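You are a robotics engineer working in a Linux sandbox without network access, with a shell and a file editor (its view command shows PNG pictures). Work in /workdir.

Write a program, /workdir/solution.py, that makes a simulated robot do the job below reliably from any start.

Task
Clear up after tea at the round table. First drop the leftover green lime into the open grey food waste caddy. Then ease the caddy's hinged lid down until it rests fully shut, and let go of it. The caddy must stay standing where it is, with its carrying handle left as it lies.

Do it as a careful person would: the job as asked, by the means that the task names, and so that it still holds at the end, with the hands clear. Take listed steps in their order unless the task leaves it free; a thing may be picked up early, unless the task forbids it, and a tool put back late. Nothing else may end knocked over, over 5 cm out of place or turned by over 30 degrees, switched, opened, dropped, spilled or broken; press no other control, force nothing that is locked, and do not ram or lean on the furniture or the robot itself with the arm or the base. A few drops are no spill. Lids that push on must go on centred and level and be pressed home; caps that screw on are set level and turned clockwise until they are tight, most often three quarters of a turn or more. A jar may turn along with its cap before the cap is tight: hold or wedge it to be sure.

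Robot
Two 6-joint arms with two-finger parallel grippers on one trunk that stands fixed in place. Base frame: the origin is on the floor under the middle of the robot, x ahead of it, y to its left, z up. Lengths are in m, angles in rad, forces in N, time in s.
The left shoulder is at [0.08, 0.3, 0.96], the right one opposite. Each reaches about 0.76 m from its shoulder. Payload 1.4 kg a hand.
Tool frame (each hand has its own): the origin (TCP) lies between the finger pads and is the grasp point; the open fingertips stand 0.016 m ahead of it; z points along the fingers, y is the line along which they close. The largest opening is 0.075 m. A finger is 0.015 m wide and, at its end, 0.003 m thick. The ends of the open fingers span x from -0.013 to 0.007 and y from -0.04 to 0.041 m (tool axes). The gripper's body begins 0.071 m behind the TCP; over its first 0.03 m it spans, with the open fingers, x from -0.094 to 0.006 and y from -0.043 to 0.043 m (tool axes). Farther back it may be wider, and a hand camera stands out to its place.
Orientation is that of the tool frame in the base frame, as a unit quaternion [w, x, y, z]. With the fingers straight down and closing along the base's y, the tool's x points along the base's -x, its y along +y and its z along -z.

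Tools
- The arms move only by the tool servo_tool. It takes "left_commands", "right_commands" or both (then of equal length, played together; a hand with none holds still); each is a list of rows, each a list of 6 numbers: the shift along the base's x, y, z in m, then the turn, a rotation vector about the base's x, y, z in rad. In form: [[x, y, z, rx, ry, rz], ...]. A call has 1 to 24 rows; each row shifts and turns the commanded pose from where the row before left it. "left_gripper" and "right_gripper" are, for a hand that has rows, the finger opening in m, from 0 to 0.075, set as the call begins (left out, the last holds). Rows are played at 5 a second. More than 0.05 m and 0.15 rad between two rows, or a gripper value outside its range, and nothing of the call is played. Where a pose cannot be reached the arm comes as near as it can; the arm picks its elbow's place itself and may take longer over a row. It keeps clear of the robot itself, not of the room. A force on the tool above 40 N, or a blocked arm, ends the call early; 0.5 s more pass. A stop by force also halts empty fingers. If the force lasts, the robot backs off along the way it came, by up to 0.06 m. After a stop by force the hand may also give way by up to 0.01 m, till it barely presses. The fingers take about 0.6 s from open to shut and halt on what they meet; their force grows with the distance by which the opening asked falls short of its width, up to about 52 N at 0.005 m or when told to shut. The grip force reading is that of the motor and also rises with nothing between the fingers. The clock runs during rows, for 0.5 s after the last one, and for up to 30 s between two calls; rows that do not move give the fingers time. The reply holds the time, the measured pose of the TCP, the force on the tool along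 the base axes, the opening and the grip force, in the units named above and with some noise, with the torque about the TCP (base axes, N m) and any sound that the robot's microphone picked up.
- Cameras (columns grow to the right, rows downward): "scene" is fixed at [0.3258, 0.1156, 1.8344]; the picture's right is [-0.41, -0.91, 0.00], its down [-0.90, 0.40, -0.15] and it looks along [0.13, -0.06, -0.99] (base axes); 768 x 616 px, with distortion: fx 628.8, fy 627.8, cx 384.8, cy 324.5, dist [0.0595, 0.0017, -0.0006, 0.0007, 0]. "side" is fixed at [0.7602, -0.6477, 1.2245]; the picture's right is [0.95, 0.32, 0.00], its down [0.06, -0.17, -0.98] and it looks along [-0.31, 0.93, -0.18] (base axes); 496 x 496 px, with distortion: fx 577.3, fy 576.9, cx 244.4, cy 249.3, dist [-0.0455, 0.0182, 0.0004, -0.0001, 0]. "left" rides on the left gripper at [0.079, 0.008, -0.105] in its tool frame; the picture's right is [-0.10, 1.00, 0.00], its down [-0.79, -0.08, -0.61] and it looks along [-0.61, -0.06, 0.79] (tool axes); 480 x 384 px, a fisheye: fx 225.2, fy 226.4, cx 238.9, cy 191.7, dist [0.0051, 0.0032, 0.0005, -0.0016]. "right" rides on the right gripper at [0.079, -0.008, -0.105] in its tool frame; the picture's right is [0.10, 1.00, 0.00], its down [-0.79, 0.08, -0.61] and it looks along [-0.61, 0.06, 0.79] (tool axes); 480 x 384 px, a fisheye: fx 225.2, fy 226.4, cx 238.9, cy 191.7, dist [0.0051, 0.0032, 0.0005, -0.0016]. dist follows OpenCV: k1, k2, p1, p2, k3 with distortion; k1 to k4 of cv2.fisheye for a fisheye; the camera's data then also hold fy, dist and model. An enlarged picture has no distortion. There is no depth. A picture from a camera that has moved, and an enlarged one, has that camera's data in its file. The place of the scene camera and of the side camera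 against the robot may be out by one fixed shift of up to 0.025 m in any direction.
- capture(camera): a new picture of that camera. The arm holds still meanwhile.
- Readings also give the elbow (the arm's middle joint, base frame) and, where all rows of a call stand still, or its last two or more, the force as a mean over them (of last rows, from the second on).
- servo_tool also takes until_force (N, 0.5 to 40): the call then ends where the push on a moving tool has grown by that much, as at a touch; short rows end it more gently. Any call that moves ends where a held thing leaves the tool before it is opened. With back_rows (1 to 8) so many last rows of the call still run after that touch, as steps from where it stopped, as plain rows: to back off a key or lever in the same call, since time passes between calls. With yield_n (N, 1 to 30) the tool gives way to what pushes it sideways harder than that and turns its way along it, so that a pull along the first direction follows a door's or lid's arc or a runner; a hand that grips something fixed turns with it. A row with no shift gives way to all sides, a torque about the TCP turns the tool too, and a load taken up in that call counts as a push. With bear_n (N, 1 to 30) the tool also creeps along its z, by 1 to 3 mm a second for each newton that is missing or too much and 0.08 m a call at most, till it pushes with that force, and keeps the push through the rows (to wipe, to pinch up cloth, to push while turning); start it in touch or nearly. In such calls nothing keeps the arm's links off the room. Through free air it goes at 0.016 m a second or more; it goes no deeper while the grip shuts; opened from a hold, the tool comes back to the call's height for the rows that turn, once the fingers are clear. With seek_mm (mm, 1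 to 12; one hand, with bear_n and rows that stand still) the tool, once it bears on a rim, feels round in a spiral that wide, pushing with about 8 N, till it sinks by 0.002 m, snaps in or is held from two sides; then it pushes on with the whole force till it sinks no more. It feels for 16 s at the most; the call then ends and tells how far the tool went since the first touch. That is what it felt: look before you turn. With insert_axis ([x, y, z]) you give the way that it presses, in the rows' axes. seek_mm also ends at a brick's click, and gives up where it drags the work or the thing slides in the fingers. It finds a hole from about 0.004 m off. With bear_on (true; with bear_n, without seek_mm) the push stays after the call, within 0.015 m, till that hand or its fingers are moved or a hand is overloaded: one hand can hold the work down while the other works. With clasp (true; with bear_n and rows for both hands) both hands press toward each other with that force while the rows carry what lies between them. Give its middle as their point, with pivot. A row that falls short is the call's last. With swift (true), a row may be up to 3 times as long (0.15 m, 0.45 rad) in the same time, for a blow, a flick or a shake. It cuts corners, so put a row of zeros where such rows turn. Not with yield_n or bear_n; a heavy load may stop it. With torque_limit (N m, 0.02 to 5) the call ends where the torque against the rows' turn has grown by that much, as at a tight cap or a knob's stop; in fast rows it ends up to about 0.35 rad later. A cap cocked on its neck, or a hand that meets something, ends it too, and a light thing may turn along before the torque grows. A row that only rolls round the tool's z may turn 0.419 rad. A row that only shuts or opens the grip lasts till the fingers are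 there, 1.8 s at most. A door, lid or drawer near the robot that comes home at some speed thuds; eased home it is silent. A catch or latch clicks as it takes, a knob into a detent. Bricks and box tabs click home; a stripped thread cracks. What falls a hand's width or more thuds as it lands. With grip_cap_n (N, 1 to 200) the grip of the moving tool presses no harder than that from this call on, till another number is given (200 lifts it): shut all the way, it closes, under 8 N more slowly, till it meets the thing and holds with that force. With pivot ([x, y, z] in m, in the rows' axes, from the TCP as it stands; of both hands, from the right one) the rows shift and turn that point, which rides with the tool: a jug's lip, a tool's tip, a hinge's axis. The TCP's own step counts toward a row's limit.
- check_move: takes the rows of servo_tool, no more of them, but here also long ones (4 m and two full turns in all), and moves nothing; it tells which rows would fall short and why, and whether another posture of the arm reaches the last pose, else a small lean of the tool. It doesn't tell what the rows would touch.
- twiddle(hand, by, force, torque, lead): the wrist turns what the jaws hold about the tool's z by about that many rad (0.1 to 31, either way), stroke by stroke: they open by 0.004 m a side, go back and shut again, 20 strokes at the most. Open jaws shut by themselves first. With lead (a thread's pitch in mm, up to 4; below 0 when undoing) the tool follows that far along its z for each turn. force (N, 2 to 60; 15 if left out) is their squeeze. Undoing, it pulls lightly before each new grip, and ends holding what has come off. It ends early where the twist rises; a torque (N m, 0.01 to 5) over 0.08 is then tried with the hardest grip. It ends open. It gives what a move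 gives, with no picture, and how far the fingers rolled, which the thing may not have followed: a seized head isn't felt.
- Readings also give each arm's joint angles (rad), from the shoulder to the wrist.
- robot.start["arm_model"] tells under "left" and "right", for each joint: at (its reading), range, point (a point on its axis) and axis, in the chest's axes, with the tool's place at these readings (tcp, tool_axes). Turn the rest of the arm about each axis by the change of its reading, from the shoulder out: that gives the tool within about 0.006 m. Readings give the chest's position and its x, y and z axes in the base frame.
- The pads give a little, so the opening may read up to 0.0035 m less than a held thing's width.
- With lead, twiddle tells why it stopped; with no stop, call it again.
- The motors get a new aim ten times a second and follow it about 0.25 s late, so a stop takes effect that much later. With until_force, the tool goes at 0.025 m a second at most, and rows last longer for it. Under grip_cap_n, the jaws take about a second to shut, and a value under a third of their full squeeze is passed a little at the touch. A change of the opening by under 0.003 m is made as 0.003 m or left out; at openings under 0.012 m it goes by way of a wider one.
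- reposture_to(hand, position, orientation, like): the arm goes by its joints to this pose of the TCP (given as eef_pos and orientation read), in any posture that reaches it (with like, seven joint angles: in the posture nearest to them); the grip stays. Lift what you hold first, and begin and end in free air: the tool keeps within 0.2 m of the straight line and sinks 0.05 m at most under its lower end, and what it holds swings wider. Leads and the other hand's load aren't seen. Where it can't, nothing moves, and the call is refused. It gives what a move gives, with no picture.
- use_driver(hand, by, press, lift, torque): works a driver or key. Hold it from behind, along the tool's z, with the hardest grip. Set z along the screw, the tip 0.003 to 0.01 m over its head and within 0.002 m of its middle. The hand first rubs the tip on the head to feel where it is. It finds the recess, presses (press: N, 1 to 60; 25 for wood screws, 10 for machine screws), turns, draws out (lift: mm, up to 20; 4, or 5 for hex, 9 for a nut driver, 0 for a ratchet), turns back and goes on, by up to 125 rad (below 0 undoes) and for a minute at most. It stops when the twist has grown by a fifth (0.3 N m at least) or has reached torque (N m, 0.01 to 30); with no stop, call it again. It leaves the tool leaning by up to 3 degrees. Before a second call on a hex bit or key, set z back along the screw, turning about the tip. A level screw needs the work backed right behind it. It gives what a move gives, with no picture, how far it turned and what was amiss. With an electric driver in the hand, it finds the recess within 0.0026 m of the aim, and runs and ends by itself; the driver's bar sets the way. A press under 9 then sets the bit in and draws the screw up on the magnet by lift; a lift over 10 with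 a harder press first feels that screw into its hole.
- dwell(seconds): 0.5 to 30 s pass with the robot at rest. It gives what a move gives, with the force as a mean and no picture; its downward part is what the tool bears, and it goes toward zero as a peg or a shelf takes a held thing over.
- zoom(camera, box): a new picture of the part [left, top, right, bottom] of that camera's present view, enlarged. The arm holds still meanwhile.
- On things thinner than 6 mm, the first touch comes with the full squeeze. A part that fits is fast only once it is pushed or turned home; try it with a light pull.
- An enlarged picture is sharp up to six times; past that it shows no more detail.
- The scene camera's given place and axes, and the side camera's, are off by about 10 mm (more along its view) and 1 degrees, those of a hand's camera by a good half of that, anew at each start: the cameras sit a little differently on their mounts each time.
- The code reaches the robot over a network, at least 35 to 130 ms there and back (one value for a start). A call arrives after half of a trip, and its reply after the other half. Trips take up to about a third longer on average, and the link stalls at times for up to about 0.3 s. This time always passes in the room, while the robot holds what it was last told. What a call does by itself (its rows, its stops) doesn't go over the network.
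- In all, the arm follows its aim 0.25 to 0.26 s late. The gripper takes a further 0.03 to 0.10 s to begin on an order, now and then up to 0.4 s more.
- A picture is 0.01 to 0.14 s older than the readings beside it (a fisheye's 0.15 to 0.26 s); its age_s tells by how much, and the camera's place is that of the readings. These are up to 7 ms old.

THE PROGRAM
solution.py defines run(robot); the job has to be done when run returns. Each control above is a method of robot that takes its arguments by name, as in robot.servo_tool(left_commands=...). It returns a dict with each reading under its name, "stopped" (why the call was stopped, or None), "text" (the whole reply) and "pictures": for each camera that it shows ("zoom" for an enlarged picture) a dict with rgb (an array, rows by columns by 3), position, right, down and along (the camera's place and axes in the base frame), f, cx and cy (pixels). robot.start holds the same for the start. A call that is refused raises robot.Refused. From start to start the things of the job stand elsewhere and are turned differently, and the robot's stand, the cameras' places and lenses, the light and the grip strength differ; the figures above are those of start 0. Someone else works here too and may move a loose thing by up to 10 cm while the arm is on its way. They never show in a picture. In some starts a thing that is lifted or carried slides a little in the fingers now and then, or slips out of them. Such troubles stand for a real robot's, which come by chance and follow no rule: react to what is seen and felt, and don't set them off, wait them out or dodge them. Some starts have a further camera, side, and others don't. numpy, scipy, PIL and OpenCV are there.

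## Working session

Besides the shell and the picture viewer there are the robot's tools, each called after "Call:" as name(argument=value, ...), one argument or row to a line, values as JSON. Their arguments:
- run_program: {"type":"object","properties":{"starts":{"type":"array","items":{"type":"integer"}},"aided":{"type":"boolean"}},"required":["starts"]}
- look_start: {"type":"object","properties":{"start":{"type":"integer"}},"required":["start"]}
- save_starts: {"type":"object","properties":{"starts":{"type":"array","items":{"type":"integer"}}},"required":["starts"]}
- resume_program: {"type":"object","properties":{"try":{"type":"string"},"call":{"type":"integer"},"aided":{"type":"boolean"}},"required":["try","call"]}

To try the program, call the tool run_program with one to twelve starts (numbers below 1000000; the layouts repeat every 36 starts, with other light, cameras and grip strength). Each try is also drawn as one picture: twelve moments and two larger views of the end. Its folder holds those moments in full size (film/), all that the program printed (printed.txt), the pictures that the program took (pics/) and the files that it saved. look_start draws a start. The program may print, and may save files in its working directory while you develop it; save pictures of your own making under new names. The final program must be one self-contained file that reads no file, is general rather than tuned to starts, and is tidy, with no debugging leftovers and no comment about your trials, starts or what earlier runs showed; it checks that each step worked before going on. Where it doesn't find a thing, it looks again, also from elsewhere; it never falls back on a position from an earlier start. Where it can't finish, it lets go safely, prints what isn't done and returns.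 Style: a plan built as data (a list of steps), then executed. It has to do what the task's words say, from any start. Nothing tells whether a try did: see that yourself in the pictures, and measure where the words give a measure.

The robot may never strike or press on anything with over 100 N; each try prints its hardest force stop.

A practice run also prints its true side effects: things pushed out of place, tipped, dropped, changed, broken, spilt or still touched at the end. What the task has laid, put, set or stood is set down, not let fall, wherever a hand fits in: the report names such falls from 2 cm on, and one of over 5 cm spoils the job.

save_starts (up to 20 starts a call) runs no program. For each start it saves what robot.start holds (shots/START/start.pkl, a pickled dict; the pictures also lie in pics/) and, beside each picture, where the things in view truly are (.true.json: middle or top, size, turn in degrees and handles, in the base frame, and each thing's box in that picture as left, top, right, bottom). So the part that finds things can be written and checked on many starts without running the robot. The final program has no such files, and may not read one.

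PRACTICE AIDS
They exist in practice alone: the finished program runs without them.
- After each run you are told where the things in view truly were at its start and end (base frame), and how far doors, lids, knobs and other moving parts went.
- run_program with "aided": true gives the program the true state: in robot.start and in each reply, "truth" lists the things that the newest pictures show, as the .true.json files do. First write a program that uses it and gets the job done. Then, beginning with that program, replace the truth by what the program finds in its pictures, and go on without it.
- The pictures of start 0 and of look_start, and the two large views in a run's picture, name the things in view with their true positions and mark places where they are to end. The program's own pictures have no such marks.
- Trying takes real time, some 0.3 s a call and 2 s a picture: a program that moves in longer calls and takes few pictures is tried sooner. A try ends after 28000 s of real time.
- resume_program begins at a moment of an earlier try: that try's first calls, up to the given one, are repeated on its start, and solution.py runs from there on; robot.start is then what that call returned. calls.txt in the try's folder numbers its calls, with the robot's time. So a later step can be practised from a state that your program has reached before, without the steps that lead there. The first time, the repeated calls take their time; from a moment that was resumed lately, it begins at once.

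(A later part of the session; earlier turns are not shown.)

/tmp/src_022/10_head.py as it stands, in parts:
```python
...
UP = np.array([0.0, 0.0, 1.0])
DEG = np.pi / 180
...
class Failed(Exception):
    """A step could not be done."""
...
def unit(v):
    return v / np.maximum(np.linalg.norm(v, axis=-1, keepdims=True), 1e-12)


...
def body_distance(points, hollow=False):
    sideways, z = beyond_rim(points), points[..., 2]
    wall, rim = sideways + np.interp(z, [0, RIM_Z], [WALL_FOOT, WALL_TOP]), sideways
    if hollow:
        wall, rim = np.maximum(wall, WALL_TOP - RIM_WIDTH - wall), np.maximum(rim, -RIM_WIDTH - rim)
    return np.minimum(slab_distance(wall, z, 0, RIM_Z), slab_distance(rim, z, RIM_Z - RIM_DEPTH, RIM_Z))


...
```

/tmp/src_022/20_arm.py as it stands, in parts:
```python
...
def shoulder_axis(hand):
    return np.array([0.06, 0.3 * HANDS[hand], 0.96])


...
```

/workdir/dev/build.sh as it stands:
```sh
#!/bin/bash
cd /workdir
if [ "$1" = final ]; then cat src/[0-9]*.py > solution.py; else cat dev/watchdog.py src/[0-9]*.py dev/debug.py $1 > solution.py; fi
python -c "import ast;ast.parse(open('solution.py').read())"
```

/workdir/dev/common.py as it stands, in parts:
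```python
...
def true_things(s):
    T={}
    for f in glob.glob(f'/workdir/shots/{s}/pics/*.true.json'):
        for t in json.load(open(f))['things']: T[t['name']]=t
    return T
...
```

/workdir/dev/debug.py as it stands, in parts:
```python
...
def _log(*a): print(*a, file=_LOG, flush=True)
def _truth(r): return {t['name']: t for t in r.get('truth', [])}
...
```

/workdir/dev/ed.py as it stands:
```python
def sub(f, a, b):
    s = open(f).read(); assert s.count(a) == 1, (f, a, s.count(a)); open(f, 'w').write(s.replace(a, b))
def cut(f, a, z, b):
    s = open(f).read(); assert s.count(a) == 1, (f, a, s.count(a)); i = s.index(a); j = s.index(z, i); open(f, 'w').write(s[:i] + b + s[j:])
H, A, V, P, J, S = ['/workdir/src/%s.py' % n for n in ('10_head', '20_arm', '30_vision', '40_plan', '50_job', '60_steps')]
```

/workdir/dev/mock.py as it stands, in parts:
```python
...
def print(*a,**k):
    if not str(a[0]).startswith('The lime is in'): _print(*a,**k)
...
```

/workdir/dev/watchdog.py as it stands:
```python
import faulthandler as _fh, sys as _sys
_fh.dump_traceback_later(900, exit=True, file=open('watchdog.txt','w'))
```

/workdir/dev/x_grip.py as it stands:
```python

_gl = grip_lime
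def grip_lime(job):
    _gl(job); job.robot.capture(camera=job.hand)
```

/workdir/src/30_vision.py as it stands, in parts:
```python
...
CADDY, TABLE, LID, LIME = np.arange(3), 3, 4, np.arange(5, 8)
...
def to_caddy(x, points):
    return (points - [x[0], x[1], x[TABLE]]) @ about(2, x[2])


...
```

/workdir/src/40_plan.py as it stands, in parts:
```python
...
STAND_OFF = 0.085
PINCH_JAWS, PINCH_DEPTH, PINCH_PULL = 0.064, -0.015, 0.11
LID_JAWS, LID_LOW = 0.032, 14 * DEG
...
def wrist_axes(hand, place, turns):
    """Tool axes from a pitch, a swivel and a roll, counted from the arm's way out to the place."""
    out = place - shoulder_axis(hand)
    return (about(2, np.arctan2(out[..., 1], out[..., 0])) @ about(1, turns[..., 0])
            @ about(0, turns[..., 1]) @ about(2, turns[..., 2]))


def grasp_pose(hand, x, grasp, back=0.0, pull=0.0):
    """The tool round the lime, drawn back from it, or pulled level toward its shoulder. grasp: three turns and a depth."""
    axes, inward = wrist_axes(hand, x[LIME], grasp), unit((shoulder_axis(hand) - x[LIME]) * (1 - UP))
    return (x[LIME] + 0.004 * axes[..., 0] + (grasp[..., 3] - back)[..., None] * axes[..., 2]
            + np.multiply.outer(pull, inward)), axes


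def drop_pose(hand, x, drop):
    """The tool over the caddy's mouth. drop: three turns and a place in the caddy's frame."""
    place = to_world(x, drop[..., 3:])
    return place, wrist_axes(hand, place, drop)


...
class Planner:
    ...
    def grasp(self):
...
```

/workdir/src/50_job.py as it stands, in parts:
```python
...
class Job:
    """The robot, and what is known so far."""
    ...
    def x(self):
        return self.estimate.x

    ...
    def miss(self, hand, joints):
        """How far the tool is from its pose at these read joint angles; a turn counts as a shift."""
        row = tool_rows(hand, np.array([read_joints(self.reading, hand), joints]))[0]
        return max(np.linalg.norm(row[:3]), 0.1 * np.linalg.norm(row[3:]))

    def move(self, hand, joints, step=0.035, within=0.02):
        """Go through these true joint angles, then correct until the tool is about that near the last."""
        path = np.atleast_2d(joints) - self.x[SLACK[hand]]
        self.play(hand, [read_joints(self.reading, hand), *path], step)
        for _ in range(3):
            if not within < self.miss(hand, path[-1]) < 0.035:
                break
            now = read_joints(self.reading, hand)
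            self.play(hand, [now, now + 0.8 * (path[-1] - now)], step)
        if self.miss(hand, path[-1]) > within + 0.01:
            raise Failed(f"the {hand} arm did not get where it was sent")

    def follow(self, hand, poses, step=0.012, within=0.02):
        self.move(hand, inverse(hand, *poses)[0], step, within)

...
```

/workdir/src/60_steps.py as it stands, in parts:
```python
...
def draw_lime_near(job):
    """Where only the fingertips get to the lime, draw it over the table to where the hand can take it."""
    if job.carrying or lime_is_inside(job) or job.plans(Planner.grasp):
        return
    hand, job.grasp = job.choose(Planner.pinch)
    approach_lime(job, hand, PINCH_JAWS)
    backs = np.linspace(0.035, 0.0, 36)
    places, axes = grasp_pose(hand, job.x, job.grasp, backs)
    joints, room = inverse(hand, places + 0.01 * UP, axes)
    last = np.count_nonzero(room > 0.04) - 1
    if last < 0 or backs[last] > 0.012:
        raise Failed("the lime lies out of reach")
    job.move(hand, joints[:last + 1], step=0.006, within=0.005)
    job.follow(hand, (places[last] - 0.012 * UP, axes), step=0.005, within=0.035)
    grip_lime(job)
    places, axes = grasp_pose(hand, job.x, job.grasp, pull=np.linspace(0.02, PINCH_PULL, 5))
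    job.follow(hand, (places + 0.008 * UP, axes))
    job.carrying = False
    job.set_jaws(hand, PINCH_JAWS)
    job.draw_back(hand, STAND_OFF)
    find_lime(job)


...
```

```bash
cd /workdir; for s in 52 88 124 160; do echo "=== $s"; sed -n '/step draw_lime/,/step pick_up/p' runs/025_start$s/log.txt | grep -v "fit \| scene l\| left l\|plan right\|lime scene" | sed 's/lid 108.0 \[[^]]*\]//; s/ \[(.*//' | cut -c1-160; done
```

```text
=== 52
## step draw_lime_near
   plan left 0.14 [ 2.217  0.17   1.767 -0.015]
11 t11.9 rows21 d[ 296. -201.  -74.] l [0.695 0.103 0.818] op 0.0751 Fz 1.3  [0.752, 0.059, 0.744]   
      err [ 2.  -0.9  4.9] [ 0.  -0.2 -0.3  0.   0.2 -0.2]
12 t13.5 rows4 d[0. 0. 0.] l [0.695 0.103 0.817] op 0.0651 Fz 1.2  [0.752, 0.059, 0.744]   
   lime left True [0.752 0.048 0.747]
   lime left True [0.753 0.048 0.747]
17 t17.4 rows7 d[ 23. -27. -34.] l [0.719 0.075 0.785] op 0.0651 Fz 3.2  [0.752, 0.059, 0.744]   
      err [-0.8  2.  -1.6] [ 0.1 -0.1  0.7 -0.5  0.   0.3]
   lime left True [0.749 0.05  0.747]
21 t21.6 rows10 d[ 24. -17. -13.] l [0.745 0.057 0.776] op 0.0651 Fz 3.2  [0.753, 0.058, 0.744]   
      err [ 1.3 -0.3  4.3] [ 0.  -0.3 -0.1 -0.   0.  -0.1]
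22 t23.7 rows8 d[  0.  -0. -23.] l [0.752 0.053 0.775] op 0.0648 Fz 6.7  [0.757, 0.051, 0.744]   
      err [ 8.7 -3.7 24.5] [-0.2 -0.7 -2.1  0.2 -0.6 -0.1]
23 t26.7 rows7 d[0. 0. 0.] l [0.751 0.053 0.767] op 0.0403 Fz 5.1  [0.761, 0.048, 0.743]   
24 t29.7 rows12 d[-111.   41.   10.] l [0.642 0.094 0.766] op 0.0403 Fz -0.9  [0.652, 0.085, 0.743]   
      err [ 2.2 -1.5 -3.6] [ 0.   1.2 -0.4 -1.8  0.3  0.2]
25 t31.1 rows4 d[0. 0. 0.] l [0.646 0.091 0.775] op 0.0644 Fz 0.4  [0.652, 0.085, 0.744]   SHORT : row 1 (row 1: the arm can't take that pose from this posture;
26 t33.7 rows10 d[-59.  41.  46.] l [0.57  0.137 0.79 ] op 0.0644 Fz -1.9  [0.652, 0.085, 0.744]   
      err [-16.2   8.4 -31.5] [ 0.2  2.7  2.8 -2.6 -0.2 -0.1]
## Could not bring the lime within reach: the left arm did not get where it was sent.
27 t35.7 rows7 d[-35.  22.  28.] l [0.538 0.158 0.821] op 0.0644 Fz -2.6  [0.652, 0.085, 0.744]   
      err [ 1.8 -1.8  1.1] [-0.1  0.1 -0.4 -0.   0.  -0.1]
## step survey_table
## step draw_lime_near
## step pick_up_lime
=== 88
## step draw_lime_near
   plan left 0.07 [ 2.217  0.136  1.797 -0.015]
11 t12.5 rows21 d[ 295. -206.  -78.] l [0.692 0.1   0.812] op 0.0751 Fz 2.2  [0.752, 0.059, 0.744]   
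      err [0.1 0.5 1.9] [ 0.1 -0.3  0.1  0.2  0.3  0.1]
12 t14.2 rows4 d[0. 0. 0.] l [0.693 0.099 0.814] op 0.0651 Fz 0.9  [0.752, 0.059, 0.744]   
   lime left True [0.756 0.051 0.747]
   lime left True [0.756 0.05  0.747]
17 t18.3 rows7 d[ 25. -26. -31.] l [0.719 0.072 0.785] op 0.0651 Fz 1.5  [0.752, 0.059, 0.744]   
      err [ 0.   1.5 -1.6] [ 0.1  0.1  0.1 -0.2 -0.2  0.1]
   lime left True [0.752 0.053 0.747]
21 t22.5 rows10 d[ 24. -15. -12.] l [0.745 0.057 0.776] op 0.0651 Fz -1.0  [0.753, 0.058, 0.744]   
      err [ 0.8 -0.3  3.3] [-0.1 -0.1 -0.3  0.2 -0.4 -0.2]
22 t24.7 rows8 d[  1.  -0. -22.] l [0.752 0.053 0.775] op 0.0651 Fz 7.3  [0.756, 0.052, 0.744]   
      err [ 8.1 -3.2 25.3] [ 0.  -1.4 -0.9 -0.4  0.1 -0.1]
23 t27.7 rows7 d[0. 0. 0.] l [0.752 0.052 0.767] op 0.04 Fz 3.7  [0.762, 0.047, 0.744]   
24 t30.9 rows12 d[-112.   43.   10.] l [0.642 0.095 0.768] op 0.04 Fz -0.3  [0.653, 0.089, 0.744]   
      err [ 2.  -0.3 -2.1] [ 0.1  0.7 -0.6 -0.3  0.   0.1]
25 t32.3 rows4 d[0. 0. 0.] l [0.646 0.092 0.775] op 0.064 Fz -0.2  [0.652, 0.09, 0.744]   SHORT : row 1 (row 1: the arm can't take that pose from this posture; 
26 t34.9 rows10 d[-60.  36.  48.] l [0.569 0.134 0.794] op 0.064 Fz -1.6  [0.652, 0.09, 0.744]   
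      err [-16.7   6.  -29.6] [ 0.   2.4  3.2 -3.3  0.2  0. ]
27 t36.5 rows5 d[16. -5. 26.] l [0.583 0.129 0.817] op 0.064 Fz -2.4  [0.652, 0.09, 0.744]   
      err [ 0.3 -0.1 -1.4] [ 0.   0.3 -0.1 -0.1  0.1  0.1]
## step pick_up_lime
=== 124
## step draw_lime_near
   plan left 0.59 [ 2.25   0.265  1.688 -0.015]
11 t11.7 rows21 d[ 279. -183.  -79.] l [0.676 0.121 0.809] op 0.0751 Fz 1.2  [0.752, 0.059, 0.744]   
      err [ 0.2 -1.   0.9] [-0.1 -0.   0.  -0.2 -0.   0. ]
12 t13.2 rows4 d[0. 0. 0.] l [0.676 0.121 0.809] op 0.0651 Fz 1.9  [0.752, 0.059, 0.744]   
   lime left True [0.743 0.064 0.746]
   lime left True [0.749 0.061 0.746]
17 t17.2 rows8 d[ 43. -35. -24.] l [0.722 0.083 0.791] op 0.0651 Fz 2.6  [0.752, 0.059, 0.744]   
      err [ 0.  -0.3  2.2] [-0.1 -0.2 -0.2  0.6 -0.2  0.3]
   lime left True [0.749 0.059 0.746]
21 t20.9 rows9 d[ 22. -22. -18.] l [0.746 0.062 0.774] op 0.0651 Fz 2.5  [0.752, 0.059, 0.744]   
      err [2.1 3.1 0.9] [ 0.3  0.2 -0.6  0.1  0.1  0. ]
22 t22.9 rows7 d[ -0.  -4. -20.] l [0.754 0.059 0.774] op 0.0651 Fz 5.6  [0.755, 0.054, 0.744]   
      err [ 8.9 -1.7 22.4] [ 0.1 -0.4 -2.4  0.4 -0.  -0.3]
23 t25.8 rows7 d[0. 0. 0.] l [0.752 0.057 0.766] op 0.0413 Fz 3.6  [0.759, 0.051, 0.743]   
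24 t28.8 rows12 d[-108.   42.   12.] l [0.643 0.094 0.766] op 0.0413 Fz -2.1  [0.65, 0.084, 0.744]   
      err [-1.1 -3.4 -5.1] [-0.2  0.9 -0.  -1.1  0.3  0.4]
25 t30.8 rows4 d[0. 0. 0.] l [0.647 0.092 0.773] op 0.064 Fz -0.2  [0.65, 0.084, 0.744]   
26 t33.4 rows10 d[-53.  45.  48.] l [0.58  0.142 0.797] op 0.0643 Fz -2.3  [0.65, 0.084, 0.744]   
      err [-15.    5.4 -26.5] [ 0.   1.   0.4  4.1 -0.3 -0.4]
27 t34.9 rows5 d[16. -6. 25.] l [0.591 0.138 0.819] op 0.0643 Fz -2.8  [0.65, 0.084, 0.744]   
      err [0.2 0.8 1.5] [ 0.2 -0.3 -0.   0.3  0.3  0.3]
## step pick_up_lime
=== 160
## step draw_lime_near
   plan left 0.59 [ 2.248  0.214  1.626 -0.015]
11 t11.5 rows20 d[ 276. -189.  -73.] l [0.674 0.117 0.815] op 0.075 Fz 1.6  [0.752, 0.059, 0.744]   
      err [0.7 0.7 0.5] [ 0.1  0.  -0.2  0.2  0.1  0. ]
12 t13.1 rows4 d[0. 0. 0.] l [0.674 0.116 0.815] op 0.0632 Fz 0.6  [0.752, 0.059, 0.744]   
   lime left True [0.743 0.061 0.747]
   lime left True [0.75  0.058 0.746]
17 t17.1 rows8 d[ 42. -34. -30.] l [0.719 0.08  0.789] op 0.0632 Fz 2.5  [0.752, 0.059, 0.744]   
      err [-0.   1.6  0.5] [-0.  -0.2  0.3 -0.2 -0.5 -0.1]
   lime left True [0.751 0.058 0.747]
   lime left True [0.752 0.057 0.747]
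21 t20.9 rows10 d[ 25. -23. -18.] l [0.745 0.057 0.774] op 0.0633 Fz 2.7  [0.753, 0.058, 0.744]   
      err [ 0.4 -0.1  2.7] [-0.  -0.6  0.8 -0.5 -0.2  0.2]
22 t22.9 rows7 d[ -1.   0. -25.] l [0.754 0.054 0.773] op 0.0631 Fz 4.9  [0.756, 0.054, 0.744]   
      err [ 9.6 -3.2 23.8] [-0.   0.2 -3.3  0.1 -0.3 -0.1]
23 t25.7 rows7 d[0. 0. 0.] l [0.753 0.053 0.766] op 0.0416 Fz 0.3  [0.761, 0.05, 0.743]   
24 t28.7 rows12 d[-107.   42.   13.] l [0.646 0.094 0.767] op 0.0416 Fz 0.4  [0.658, 0.086, 0.743]   
      err [ 2.5 -0.6 -1.9] [ 0.   0.7 -0.8 -0.1  0.  -0.1]
25 t30.1 rows4 d[0. 0. 0.] l [0.65  0.092 0.773] op 0.0636 Fz 0.2  [0.657, 0.086, 0.744]   SHORT : row 1 (row 1: the arm can't take that pose from this posture;
26 t32.6 rows10 d[-55.  41.  50.] l [0.577 0.138 0.795] op 0.0637 Fz -3.6  [0.657, 0.086, 0.744]   
      err [-18.    5.1 -28.5] [-0.2  1.8  3.6 -3.1 -0.3 -0. ]
27 t34.2 rows5 d[17. -5. 25.] l [0.592 0.133 0.818] op 0.0637 Fz -2.3  [0.657, 0.086, 0.744]   
      err [ 0.2 -1.4 -0.4] [-0.1  0.1 -0.4  0.6  0.2  0.3]
## step pick_up_lime
```

```bash
cd /workdir; python - <<'EOF'
exec(open('dev/ed.py').read())
cut(P,'def grasp_pose(','def drop_pose(','''def grasp_pose(hand, x, grasp, back=0.0, pull=0.0):
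    """The tool round the lime, drawn back from it, or pulled toward its shoulder. grasp: three turns and a depth."""
    axes, depth = wrist_axes(hand, x[LIME], grasp), grasp[..., 3]
    place = x[LIME] + (0.004 + 0.3 * depth)[..., None] * axes[..., 0] + (depth - back)[..., None] * axes[..., 2]
    return place + np.multiply.outer(pull, unit((shoulder_axis(hand) - x[LIME]) * (1 - UP))), axes


''')
sub(P,'0.064, -0.015, 0.11','0.064, -0.018, 0.11')
sub(J,'''        for _ in range(3):
            if not within < self.miss(hand, path[-1]) < 0.035:
''','''        for most in (0.05, 0.025, 0.025):
            if not within < self.miss(hand, path[-1]) < most:
''')
sub(S,'''    job.follow(hand, (places[last] - 0.012 * UP, axes), step=0.005, within=0.035)''','''    job.follow(hand, (places[last] - 0.012 * UP, axes), step=0.005, within=0.05)''')
sub(S,'backs[last] > 0.012','backs[last] > 0.01')
EOF
dev/build.sh dev/x_grip.py; timeout 300 python dev/mock.py 16 3
```

```text
16 t111 calls 43 pics 30 room 0.15 cpu 5 l0.6/0.89 L0.4/0.97 l0.4/0.82 l0.4/0.97 l0.4/1.13 rest3.1 l0.8/0.99 l0.4/1.01
3 t103 calls 41 pics 24 room 0.21 cpu 8 L1.1/1.24 R1.0/1.18 l0.5/0.89 l1.3/1.10 l0.9/1.21 r0.7/1.13 rest3.2 r0.8/0.99 r0.4/1.01
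```

```bash
cd /workdir; cat > dev/mkfaults.py <<'EOF'
# usage: python dev/mkfaults.py layout:fault ... > dev/x_faults.py
exec(open('/workdir/dev/common.py').read())
F={}
for a in sys.argv[1:]:
    s,f=a.split(':'); F[tuple(true_things(int(s)%36)['food waste caddy']['centre'][:2])]=f
print('\n_FAULTS =',F)
print(r'''
_fault = ['']; _done = []
_init = Job.__init__
def _i(self, robot):
    _init(self, robot)
    c = _truth(robot.start).get('food waste caddy', {}).get('centre', [0, 0])
    _fault[0] = _FAULTS.get(tuple(c[:2]), ''); print('fault', _fault[0])
Job.__init__ = _i
_send = Job.send
def _sd(self, hand, rows):
    f = _fault[0]
    if f.startswith('slip') and self.carrying and not _done:
        share = float(f[4:]); _cnt.append(1)
        if (share < 1 and len(_cnt) == 1) or (share >= 1 and len(_cnt) == 2):
            _done.append(1); k = max(1, int(len(rows) * (share % 1)))
            for call in np.array_split(rows[:k], (k + 23) // 24): self.call(self.robot.servo_tool, **{hand + '_commands': call.tolist()})
            self.call(self.robot.servo_tool, **{hand + '_commands': [[0.0] * 6] * 2, hand + '_gripper': 0.058})
            self.call(self.robot.servo_tool, **{hand + '_commands': [[0.0] * 6] * 3, hand + '_gripper': 0.0})
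            rows = rows[k:]
    _send(self, hand, rows)
_cnt = []
Job.send = _sd
def _shift(job, d):
    for a in np.arange(12) * 2.4:
        p = job.x[LIME] + d * np.array([np.cos(a), np.sin(a), 0])
        if body_distance(to_caddy(job.x, p)) > 0.09 and 0.36 < p[0] < 0.62 and all(np.linalg.norm(p[:2] - c) > 0.13 for c in job.cups):
            job.estimate.x = job.x.copy(); job.x[LIME] = p; _log('## believed', p); return
_fl = find_lime
def find_lime(job):
    _fl(job)
    if _fault[0].startswith('moved') and not _done: _done.append(1); _shift(job, float(_fault[0][5:]))
_al = approach_lime
def approach_lime(job, *a):
    _al(job, *a)
    if _fault[0].startswith('late') and not _done: _done.append(1); _shift(job, float(_fault[0][4:]))
_cc = Job.check_caddy
def _k(self, hand):
    ok = _cc(self, hand)
    if _fault[0].startswith('lid') and self.lid_in_hand and not _done and self.x[LID] < float(_fault[0][3:]) * DEG:
        _done.append(1); raise Failed('injected')
    return ok
Job.check_caddy = _k
_cs = Job.caddy_stayed
def _y(self):
    return _cs(self) and not (_fault[0] == 'never' and self.carrying)
Job.caddy_stayed = _y
''')
EOF
python dev/mkfaults.py 0:slip0.9 1:slip1.3 2:slip1.6 3:moved0.1 4:moved0.06 28:late0.07 29:lid65 33:lid20 35:never > dev/x_faults.py; cat dev/x_grip.py dev/x_faults.py > /tmp/extra.py; dev/build.sh /tmp/extra.py; head -3 dev/x_faults.py
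```

```text
_FAULTS = {(0.573, 0.025): 'slip0.9', (0.565, -0.146): 'slip1.3', (0.6, -0.132): 'slip1.6', (0.548, -0.139): 'moved0.1', (0.566, -0.054): 'moved0.06', (0.569, -0.118): 'late0.07', (0.544, -0.174): 'lid65', (0.581, -0.118): 'lid20', (0.561, -0.018): 'never'}
```

Call:
run_program(
  starts=[72,73,74,75,76,100,101,105,107,196],
  aided=true,
)

```text
start 72: the program ran to its end; ended at 287 s after 173 calls; force stops 0; side effects: none; picture: runs/026_start72/film.png
truly, at the start (base frame, m): lime middle [0.333, 0.153, 0.744], turned 72.0 degrees; food waste caddy middle [0.573, 0.025, 0.819], turned 20.0 degrees; food waste caddy lid middle [0.53, 0.148, 1.004], turned to 108.0 degrees (shut 0.0, open 108.0); food waste caddy handle middle [0.542, 0.113, 0.878], turned to -94.0 degrees (shut -94.0, open 94.0); marigold teacup middle [0.829, 0.275, 0.754], turned -43.0 degrees
truly, at the end (base frame, m): lime middle [0.174, 0.086, 0.065], turned 57.0 degrees; food waste caddy middle [0.573, 0.025, 0.819], turned 20.0 degrees; food waste caddy lid middle [0.53, 0.148, 1.004], turned to 108.0 degrees (shut 0.0, open 108.0); food waste caddy handle middle [0.542, 0.113, 0.878], turned to -94.0 degrees (shut -94.0, open 94.0); marigold teacup middle [0.829, 0.275, 0.754], turned -43.0 degrees
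truly, parts that move: food waste caddy lid turns from 0 (shut) to 108 (open) degrees: 108 at the start, 108 to 108 on the way, 108 at the end; food waste caddy handle turns from -94 (shut) to 94 (open) degrees: -94 at the start, -94 to -94 on the way, -94 at the end
fault slip0.9
Could not pick up the lime: the lime has slipped out.
Could not find the lime and the cups: the lime is not in sight.
Could not find the lime and the cups: the lime is not in sight.
Could not find the lime and the cups: the lime is not in sight.
Could not find the lime and the cups: the lime is not in sight.
Could not find the lime and the cups: the lime is not in sight.
Could not find the lime and the cups: the lime is not in sight.
Not done: find the lime and the cups; bring the lime within reach; pick up the lime; drop the lime into the caddy; see that the lime is in the caddy; take the lid by its edge; ease the lid down; press the lid home; take the hands clear.

start 73: the program ran to its end; ended at 136 s after 124 calls; force stops 0; side effects: none; picture: runs/026_start73/film.png
truly, at the start (base frame, m): lime middle [0.472, 0.072, 0.744], turned 65.0 degrees; food waste caddy middle [0.565, -0.146, 0.819], turned -117.0 degrees; food waste caddy lid middle [0.681, -0.207, 1.004], turned to 108.0 degrees (shut 0.0, open 108.0); food waste caddy handle middle [0.648, -0.19, 0.878], turned to -94.0 degrees (shut -94.0, open 94.0); cornflower teacup middle [0.778, -0.259, 0.754], turned -59.0 degrees
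truly, at the end (base frame, m): lime middle [0.776, 0.025, 0.745], turned 102.0 degrees; food waste caddy middle [0.565, -0.146, 0.819], turned -117.0 degrees; food waste caddy lid middle [0.681, -0.207, 1.004], turned to 108.0 degrees (shut 0.0, open 108.0); food waste caddy handle middle [0.648, -0.19, 0.878], turned to -94.0 degrees (shut -94.0, open 94.0); cornflower teacup middle [0.778, -0.259, 0.754], turned -59.0 degrees
truly, parts that move: food waste caddy lid turns from 0 (shut) to 108 (open) degrees: 108 at the start, 108 to 108 on the way, 108 at the end; food waste caddy handle turns from -94 (shut) to 94 (open) degrees: -94 at the start, -94 to -94 on the way, -94 at the end
fault slip1.3
Could not drop the lime into the caddy: the lime has slipped out.
Could not bring the lime within reach: the fingers missed the lime.
Could not bring the lime within reach: the fingers missed the lime.
Could not bring the lime within reach: the lime lies out of reach.
Could not bring the lime within reach: the lime lies out of reach.
Could not bring the lime within reach: the lime lies out of reach.
Could not bring the lime within reach: the lime lies out of reach.
Not done: bring the lime within reach; pick up the lime; drop the lime into the caddy; see that the lime is in the caddy; take the lid by its edge; ease the lid down; press the lid home; take the hands clear.

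start 74: the program ran to its end; ended at 143 s after 92 calls; force stops 0; side effects: none; picture: runs/026_start74/film.png
truly, at the start (base frame, m): lime middle [0.463, 0.041, 0.744], turned -165.0 degrees; food waste caddy middle [0.6, -0.132, 0.819], turned -49.0 degrees; food waste caddy lid middle [0.699, -0.047, 1.004], turned to 108.0 degrees (shut 0.0, open 108.0); food waste caddy handle middle [0.671, -0.071, 0.878], turned to -94.0 degrees (shut -94.0, open 94.0); cornflower teacup middle [0.791, -0.271, 0.754], turned -59.0 degrees
truly, at the end (base frame, m): lime middle [0.557, -0.082, 0.749], turned -123.0 degrees; food waste caddy middle [0.601, -0.131, 0.819], turned -49.0 degrees; food waste caddy lid middle [0.6, -0.131, 0.92], turned to -0.0 degrees (shut 0.0, open 108.0); food waste caddy handle middle [0.672, -0.07, 0.878], turned to -94.0 degrees (shut -94.0, open 94.0); cornflower teacup middle [0.791, -0.271, 0.754], turned -59.0 degrees
truly, parts that move: food waste caddy lid turns from 0 (shut) to 108 (open) degrees: 108 at the start, -0 to 108 on the way, -0 at the end; food waste caddy handle turns from -94 (shut) to 94 (open) degrees: -94 at the start, -94 to -94 on the way, -94 at the end
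fault slip1.6
Could not pick up the lime: the lime has slipped out.
The lime is in the caddy, and the lid is shut.

start 75: the program ran to its end; ended at 127 s after 38 calls; force stops 0; side effects: none; picture: runs/026_start75/film.png
truly, at the start (base frame, m): lime middle [0.437, -0.015, 0.744], turned -163.0 degrees; food waste caddy middle [0.548, -0.139, 0.819], turned 26.0 degrees; food waste caddy lid middle [0.491, -0.022, 1.004], turned to 108.0 degrees (shut 0.0, open 108.0); food waste caddy handle middle [0.507, -0.055, 0.878], turned to -94.0 degrees (shut -94.0, open 94.0); cornflower teacup middle [0.723, -0.283, 0.754], turned -59.0 degrees
truly, at the end (base frame, m): lime middle [0.437, -0.015, 0.744], turned -163.0 degrees; food waste caddy middle [0.536, -0.118, 0.819], turned 36.0 degrees; food waste caddy lid middle [0.536, -0.118, 0.925], turned to 2.6 degrees (shut 0.0, open 108.0); food waste caddy handle middle [0.481, -0.042, 0.878], turned to -94.0 degrees (shut -94.0, open 94.0); cornflower teacup middle [0.723, -0.283, 0.754], turned -59.0 degrees
truly, parts that move: food waste caddy lid turns from 0 (shut) to 108 (open) degrees: 108 at the start, 2.6 to 108 on the way, 2.6 at the end; food waste caddy handle turns from -94 (shut) to 94 (open) degrees: -94 at the start, -94 to -94 on the way, -94 at the end
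fault moved0.1
Could not pick up the lime: neither hand gets there without touching something.
Could not pick up the lime: neither hand gets there without touching something.
Could not pick up the lime: neither hand gets there without touching something.
Could not pick up the lime: neither hand gets there without touching something.
Could not pick up the lime: neither hand gets there without touching something.
Could not pick up the lime: neither hand gets there without touching something.
Not done: pick up the lime; drop the lime into the caddy; see that the lime is in the caddy; take the lid by its edge; ease the lid down; press the lid home; take the hands clear.

start 76: the program ran to its end; ended at 122 s after 72 calls; force stops 0; side effects: none; picture: runs/026_start76/film.png
truly, at the start (base frame, m): lime middle [0.371, -0.02, 0.744], turned -157.0 degrees; food waste caddy middle [0.566, -0.054, 0.819], turned -122.0 degrees; food waste caddy lid middle [0.677, -0.122, 1.004], turned to 108.0 degrees (shut 0.0, open 108.0); food waste caddy handle middle [0.645, -0.103, 0.878], turned to -94.0 degrees (shut -94.0, open 94.0); cornflower teacup middle [0.724, -0.204, 0.754], turned -59.0 degrees
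truly, at the end (base frame, m): lime middle [0.571, 0.005, 0.749], turned 164.0 degrees; food waste caddy middle [0.567, -0.052, 0.819], turned -122.0 degrees; food waste caddy lid middle [0.566, -0.052, 0.92], turned to -0.0 degrees (shut 0.0, open 108.0); food waste caddy handle middle [0.647, -0.102, 0.878], turned to -94.0 degrees (shut -94.0, open 94.0); cornflower teacup middle [0.724, -0.204, 0.754], turned -59.0 degrees
truly, parts that move: food waste caddy lid turns from 0 (shut) to 108 (open) degrees: 108 at the start, -0 to 108 on the way, -0 at the end; food waste caddy handle turns from -94 (shut) to 94 (open) degrees: -94 at the start, -94 to -94 on the way, -94 at the end
fault moved0.06
Could not pick up the lime: things are no longer where they were.
The lime is in the caddy, and the lid is shut.

start 100: the program ran to its end; ended at 149 s after 82 calls; force stops 0; side effects: none; picture: runs/026_start100/film.png
truly, at the start (base frame, m): lime middle [0.334, 0.0, 0.744], turned 69.0 degrees; food waste caddy middle [0.569, -0.118, 0.819], turned 9.0 degrees; food waste caddy lid middle [0.55, 0.011, 1.004], turned to 108.0 degrees (shut 0.0, open 108.0); food waste caddy handle middle [0.556, -0.025, 0.878], turned to -94.0 degrees (shut -94.0, open 94.0); cornflower teacup middle [0.757, -0.237, 0.754], turned -59.0 degrees
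truly, at the end (base frame, m): lime middle [0.634, -0.064, 0.751], turned 74.0 degrees; food waste caddy middle [0.58, -0.116, 0.819], turned 8.0 degrees; food waste caddy lid middle [0.58, -0.117, 0.92], turned to -0.0 degrees (shut 0.0, open 108.0); food waste caddy handle middle [0.566, -0.023, 0.878], turned to -94.0 degrees (shut -94.0, open 94.0); cornflower teacup middle [0.757, -0.237, 0.754], turned -59.0 degrees
truly, parts that move: food waste caddy lid turns from 0 (shut) to 108 (open) degrees: 108 at the start, -0 to 108 on the way, -0 at the end; food waste caddy handle turns from -94 (shut) to 94 (open) degrees: -94 at the start, -94 to -94 on the way, -94 at the end
fault late0.07
Could not pick up the lime: the left arm did not get where it was sent.
The lime is in the caddy, and the lid is shut.

start 101: the program ran to its end; ended at 166 s after 85 calls; force stops 0; side effects: none; picture: runs/026_start101/film.png
truly, at the start (base frame, m): lime middle [0.408, 0.112, 0.744], turned 76.0 degrees; food waste caddy middle [0.544, -0.174, 0.819], turned -54.0 degrees; food waste caddy lid middle [0.65, -0.097, 1.004], turned to 108.0 degrees (shut 0.0, open 108.0); food waste caddy handle middle [0.62, -0.119, 0.878], turned to -94.0 degrees (shut -94.0, open 94.0); cornflower teacup middle [0.775, -0.256, 0.754], turned -59.0 degrees
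truly, at the end (base frame, m): lime middle [0.514, -0.172, 0.748], turned 58.0 degrees; food waste caddy middle [0.543, -0.167, 0.819], turned -48.0 degrees; food waste caddy lid middle [0.542, -0.167, 0.92], turned to -0.0 degrees (shut 0.0, open 108.0); food waste caddy handle middle [0.612, -0.104, 0.878], turned to -94.0 degrees (shut -94.0, open 94.0); cornflower teacup middle [0.775, -0.256, 0.754], turned -59.0 degrees
truly, parts that move: food waste caddy lid turns from 0 (shut) to 108 (open) degrees: 108 at the start, -0 to 108 on the way, -0 at the end; food waste caddy handle turns from -94 (shut) to 94 (open) degrees: -94 at the start, -94 to -94 on the way, -94 at the end
fault lid65
Could not ease the lid down: injected.
The lime is in the caddy, and the lid is shut.

start 105: the program ran to its end; ended at 115 s after 62 calls; force stops 0; side effects: none; picture: runs/026_start105/film.png
truly, at the start (base frame, m): lime middle [0.389, 0.004, 0.744], turned -68.0 degrees; food waste caddy middle [0.581, -0.118, 0.819], turned -58.0 degrees; food waste caddy lid middle [0.691, -0.049, 1.004], turned to 108.0 degrees (shut 0.0, open 108.0); cornflower teacup middle [0.689, -0.317, 0.754], turned -59.0 degrees; food waste caddy handle middle [0.66, -0.069, 0.878], turned to -94.0 degrees (shut -94.0, open 94.0)
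truly, at the end (base frame, m): lime middle [0.635, -0.12, 0.751], turned -111.0 degrees; food waste caddy middle [0.581, -0.118, 0.819], turned -58.0 degrees; food waste caddy lid middle [0.58, -0.118, 0.92], turned to -0.0 degrees (shut 0.0, open 108.0); cornflower teacup middle [0.689, -0.317, 0.754], turned -59.0 degrees; food waste caddy handle middle [0.66, -0.069, 0.878], turned to -94.0 degrees (shut -94.0, open 94.0)
truly, parts that move: food waste caddy lid turns from 0 (shut) to 108 (open) degrees: 108 at the start, -0 to 108 on the way, -0 at the end; food waste caddy handle turns from -94 (shut) to 94 (open) degrees: -94 at the start, -94 to -94 on the way, -94 at the end
fault lid20
Could not ease the lid down: injected.
The lime is in the caddy, and the lid is shut.

start 107: the program ran to its end; ended at 55 s after 40 calls; force stops 0; side effects: none; picture: runs/026_start107/film.png
truly, at the start (base frame, m): lime middle [0.346, 0.11, 0.744], turned -107.0 degrees; food waste caddy middle [0.561, -0.018, 0.819], turned -118.0 degrees; food waste caddy lid middle [0.677, -0.079, 1.004], turned to 108.0 degrees (shut 0.0, open 108.0); food waste caddy handle middle [0.644, -0.062, 0.878], turned to -94.0 degrees (shut -94.0, open 94.0); marigold teacup middle [0.829, 0.275, 0.754], turned -43.0 degrees
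truly, at the end (base frame, m): lime middle [0.347, 0.113, 0.744], turned -113.0 degrees; food waste caddy middle [0.561, -0.018, 0.819], turned -118.0 degrees; food waste caddy lid middle [0.677, -0.079, 1.004], turned to 108.0 degrees (shut 0.0, open 108.0); food waste caddy handle middle [0.644, -0.062, 0.878], turned to -94.0 degrees (shut -94.0, open 94.0); marigold teacup middle [0.829, 0.275, 0.754], turned -43.0 degrees
truly, parts that move: food waste caddy lid turns from 0 (shut) to 108 (open) degrees: 108 at the start, 108 to 108 on the way, 108 at the end; food waste caddy handle turns from -94 (shut) to 94 (open) degrees: -94 at the start, -94 to -94 on the way, -94 at the end
fault never
Could not drop the lime into the caddy: the caddy is no longer where it was.
Could not drop the lime into the caddy: the caddy is no longer where it was.
Could not drop the lime into the caddy: the caddy is no longer where it was.
Could not drop the lime into the caddy: the caddy is no longer where it was.
Could not drop the lime into the caddy: the caddy is no longer where it was.
Could not drop the lime into the caddy: the caddy is no longer where it was.
Not done: drop the lime into the caddy; see that the lime is in the caddy; take the lid by its edge; ease the lid down; press the lid home; take the hands clear.

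start 196: the program ran to its end; ended at 132 s after 82 calls; force stops 0; side effects: none; picture: runs/026_start196/film.png
truly, at the start (base frame, m): lime middle [0.752, 0.059, 0.744], turned -98.0 degrees; food waste caddy middle [0.489, -0.06, 0.819], turned 158.0 degrees; food waste caddy lid middle [0.439, -0.181, 1.004], turned to 108.0 degrees (shut 0.0, open 108.0); cornflower teacup middle [0.369, -0.243, 0.754], turned -149.0 degrees; food waste caddy handle middle [0.453, -0.147, 0.878], turned to -94.0 degrees (shut -94.0, open 94.0); marigold teacup middle [0.735, -0.298, 0.754], turned -133.0 degrees
truly, at the end (base frame, m): lime middle [0.547, -0.072, 0.749], turned -98.0 degrees; food waste caddy middle [0.49, -0.06, 0.819], turned 157.0 degrees; food waste caddy lid middle [0.49, -0.059, 0.92], turned to -0.0 degrees (shut 0.0, open 108.0); cornflower teacup middle [0.369, -0.243, 0.754], turned -149.0 degrees; food waste caddy handle middle [0.454, -0.147, 0.878], turned to -94.0 degrees (shut -94.0, open 94.0); marigold teacup middle [0.735, -0.298, 0.754], turned -133.0 degrees
truly, parts that move: food waste caddy lid turns from 0 (shut) to 108 (open) degrees: 108 at the start, -0 to 108 on the way, -0 at the end; food waste caddy handle turns from -94 (shut) to 94 (open) degrees: -94 at the start, -94 to -94 on the way, -94 at the end
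fault 
The lime is in the caddy, and the lid is shut.
```

```bash
cd /workdir; head -90 runs/026_start75/log.txt | cut -c1-220
```

```text
## fault moved0.1
## step find_caddy
2 t1.1 left l [0.396 0.3   0.885] op 0.0749 Fz -0.5 lid 108.0 [0.548, -0.139, 0.819] [0.437, -0.015, 0.744]   
4 t2.4 right l [0.396 0.3   0.885] op 0.0749 Fz 0.5 lid 108.0 [0.548, -0.139, 0.819] [0.437, -0.015, 0.744]   
   fit left finge True match 0.87 n 108 lid 108.0 tcp in caddy [-159.  300.  157.] shift [0. 0. 0.] sd [1044.1 1012.6    6.8]
   fit right finge True match 0.65 n 108 lid 108.0 tcp in caddy [-158. -301.  156.] shift [0. 0. 0.] sd [1044.4 1012.4    6.8]
5 t2.4 scene l [0.396 0.3   0.885] op 0.0749 Fz 0.5 lid 108.0 [0.548, -0.139, 0.819] [0.437, -0.015, 0.744]   
   fit scene caddy False match 0.48 n 195 lid 108.7 
   plan left 0.94 [ 2.486  0.38  -0.9   -0.245  0.199  0.438]
   plan right 0.69 [ 2.465  0.867  1.748 -0.212  0.163  0.4  ]
6 t7.8 rows11 d[  22. -128.  217.] l [0.419 0.174 1.104] op 0.0749 Fz 0.3 lid 108.0 [0.548, -0.139, 0.819] [0.437, -0.015, 0.744]   
      err [0.5 0.3 1.2] [-0.  -0.1 -0.2 -0.  -0.2 -0. ]
8 t8.9 left l [0.419 0.174 1.104] op 0.0749 Fz -0.3 lid 108.0 [0.548, -0.139, 0.819] [0.437, -0.015, 0.744]   
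9 t8.9 scene l [0.419 0.174 1.104] op 0.0749 Fz -0.3 lid 108.0 [0.548, -0.139, 0.819] [0.437, -0.015, 0.744]   
   fit scene caddy False match 0.48 n 194 lid 108.7 
   plan left 0.77 [ 2.631 -0.829 -1.893 -0.24  -0.161  0.403]
   plan right 0.95 [ 2.497 -0.407  0.745 -0.212 -0.192  0.403]
10 t14.9 rows11 d[  -2. -262.    3.] l [ 0.414 -0.088  1.106] op 0.0749 Fz -4.4 lid 68.2 [0.548, -0.139, 0.819] [0.437, -0.015, 0.744]   
      err [-2.7  0.8 -3.1] [-0.1 -0.7  1.6 -0.5  0.3 -0.1]
12 t16.1 left l [ 0.414 -0.088  1.106] op 0.0749 Fz -3.3 lid 14.2 [0.548, -0.139, 0.819] [0.437, -0.015, 0.744]   
   fit left caddy True match 0.67 n 62 lid 108.0 tcp in caddy [211. 611. 374.] shift [-27.9  34.3   0.6] sd [10.7 53.6  8.5]
13 t16.1 scene l [ 0.414 -0.088  1.106] op 0.0749 Fz -3.3 lid 14.2 [0.548, -0.139, 0.819] [0.437, -0.015, 0.744]   
   lime scene False [0. 0. 0.] []
14 t16.1 scene l [ 0.414 -0.088  1.106] op 0.0749 Fz -3.3 lid 14.2 [0.548, -0.139, 0.819] [0.437, -0.015, 0.744]   
   lime scene False [0. 0. 0.] []
   fit left caddy False match 0.31 n 59 lid 108.0 tcp in caddy [568. 760. 158.] shift [-0.5 -2.6  0. ] sd [15.5 51.9  6.8]
   fit left caddy False match 0.31 n 59 lid 108.0 tcp in caddy [568. 760. 158.] shift [ 0.5 -2.2  0.4] sd [17.4 52.5 10.3]
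   fit right caddy False match 0.00 n 3 lid 108.0 tcp in caddy [  3. 559. 156.] shift [0. 0. 0.] sd [15.2 56.4  6.8]
   fit right caddy False match 0.00 n 3 lid 108.0 tcp in caddy [  3. 559. 156.] shift [0. 0. 0.] sd [17.2 57.  10.3]
## step survey_table
15 t16.1 scene l [ 0.414 -0.088  1.106] op 0.0749 Fz -3.3 lid 14.2 [0.548, -0.139, 0.819] [0.437, -0.015, 0.744]   
16 t16.1 scene l [ 0.414 -0.088  1.106] op 0.0749 Fz -3.3 lid 14.2 [0.548, -0.139, 0.819] [0.437, -0.015, 0.744]   
17 t16.1 scene l [ 0.414 -0.088  1.106] op 0.0749 Fz -3.3 lid 14.2 [0.548, -0.139, 0.819] [0.437, -0.015, 0.744]   
   lime scene False [0. 0. 0.] []
   plan left -inf [1.694 0.987 1.92  0.04  0.03  0.287]
   plan right -inf [ 1.763 -0.946 -1.92  -0.04   0.03   0.309]
   plan left -inf [ 1.824 -0.934 -1.92  -0.218  0.04   0.219]
   plan right -inf [ 1.859 -0.999 -1.92  -0.256  0.04   0.2  ]
   plan left -inf [ 1.652 -0.989 -1.92   0.04   0.32   0.257]
   plan right 0.91 [ 2.537  0.127 -1.92  -0.024  0.32   0.236]
18 t23.7 rows16 d[ -17.  390. -216.] l [0.4   0.299 0.886] op 0.0749 Fz 0.3 lid 14.2 [0.548, -0.139, 0.819] [0.437, -0.015, 0.744]   
      err [ 4.  -1.2  1.1] [-0.1  0.5 -1.1  0.3  0.1 -0.7]
19 t27.7 rows17 d[271. -52. -27.] r [ 0.667 -0.354  0.851] op 0.0749 Fz 0.1 lid 2.6 [0.566, -0.122, 0.819] [0.437, -0.015, 0.744]   
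      err [-0.1  0.5 -7.8] [ 0.   1.1 -0.7  0.4 -0.   0.2]
21 t28.9 right r [ 0.667 -0.354  0.851] op 0.0749 Fz -0.7 lid 2.6 [0.566, -0.122, 0.819] [0.437, -0.015, 0.744]   
   lime right False [0. 0. 0.] [(0.029, 0.68)]
22 t28.9 scene r [ 0.667 -0.354  0.851] op 0.0749 Fz -0.7 lid 2.6 [0.566, -0.122, 0.819] [0.437, -0.015, 0.744]   
   lime scene True [ 0.444 -0.011  0.747] [(0.023, 0.9)]
## believed [ 0.544 -0.011  0.747]
## step draw_lime_near
## step pick_up_lime
   plan left -inf [ 2.616 -0.109 -0.187 -0.001]
   plan right -inf [ 2.667 -0.049 -0.087 -0.002]
## Could not pick up the lime: neither hand gets there without touching something.
## step survey_table
23 t28.9 scene r [ 0.667 -0.354  0.851] op 0.0749 Fz -0.7 lid 2.6 [0.566, -0.122, 0.819] [0.437, -0.015, 0.744]   
24 t28.9 scene r [ 0.667 -0.354  0.851] op 0.0749 Fz -0.7 lid 2.6 [0.566, -0.122, 0.819] [0.437, -0.015, 0.744]   
25 t28.9 scene r [ 0.667 -0.354  0.851] op 0.0749 Fz -0.7 lid 2.6 [0.566, -0.122, 0.819] [0.437, -0.015, 0.744]   
   lime scene True [ 0.444 -0.011  0.747] [(0.023, 0.89)]
## step draw_lime_near
## step pick_up_lime
   plan left -inf [ 2.867 -0.019 -0.092 -0.001]
   plan right -inf [ 2.998 -0.025 -0.172 -0.001]
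## Could not pick up the lime: neither hand gets there without touching something.
## step survey_table
26 t28.9 scene r [ 0.667 -0.354  0.851] op 0.0749 Fz -0.7 lid 2.6 [0.566, -0.122, 0.819] [0.437, -0.015, 0.744]   
27 t28.9 scene r [ 0.667 -0.354  0.851] op 0.0749 Fz -0.7 lid 2.6 [0.566, -0.122, 0.819] [0.437, -0.015, 0.744]   
28 t28.9 scene r [ 0.667 -0.354  0.851] op 0.0749 Fz -0.7 lid 2.6 [0.566, -0.122, 0.819] [0.437, -0.015, 0.744]   
   lime scene True [ 0.444 -0.012  0.747] [(0.023, 0.9)]
## step draw_lime_near
## step pick_up_lime
   plan left -inf [ 2.867 -0.019 -0.092 -0.001]
   plan right -inf [ 3.002  0.018  0.162 -0.001]
## Could not pick up the lime: neither hand gets there without touching something.
## step survey_table
29 t28.9 scene r [ 0.667 -0.354  0.851] op 0.0749 Fz -0.7 lid 2.6 [0.566, -0.122, 0.819] [0.437, -0.015, 0.744]   
30 t28.9 scene r [ 0.667 -0.354  0.851] op 0.0749 Fz -0.7 lid 2.6 [0.566, -0.122, 0.819] [0.437, -0.015, 0.744]   
31 t28.9 scene r [ 0.667 -0.354  0.851] op 0.0749 Fz -0.7 lid 2.6 [0.566, -0.122, 0.819] [0.437, -0.015, 0.744]   
   lime scene True [ 0.443 -0.012  0.747] [(0.023, 0.9)]
## step draw_lime_near
## step pick_up_lime
   plan left -inf [ 2.867 -0.019 -0.092 -0.001]
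   plan right -inf [ 2.984  0.006  0.011 -0.001]
## Could not pick up the lime: neither hand gets there without touching something.
## step survey_table
32 t28.9 scene r [ 0.667 -0.354  0.851] op 0.0749 Fz -0.7 lid 2.6 [0.566, -0.122, 0.819] [0.437, -0.015, 0.744]   
33 t28.9 scene r [ 0.667 -0.354  0.851] op 0.0749 Fz -0.7 lid 2.6 [0.566, -0.122, 0.819] [0.437, -0.015, 0.744]   
34 t28.9 scene r [ 0.667 -0.354  0.851] op 0.0749 Fz -0.7 lid 2.6 [0.566, -0.122, 0.819] [0.437, -0.015, 0.744]   
   lime scene True [ 0.443 -0.013  0.747] [(0.023, 0.89)]
## step draw_lime_near
```

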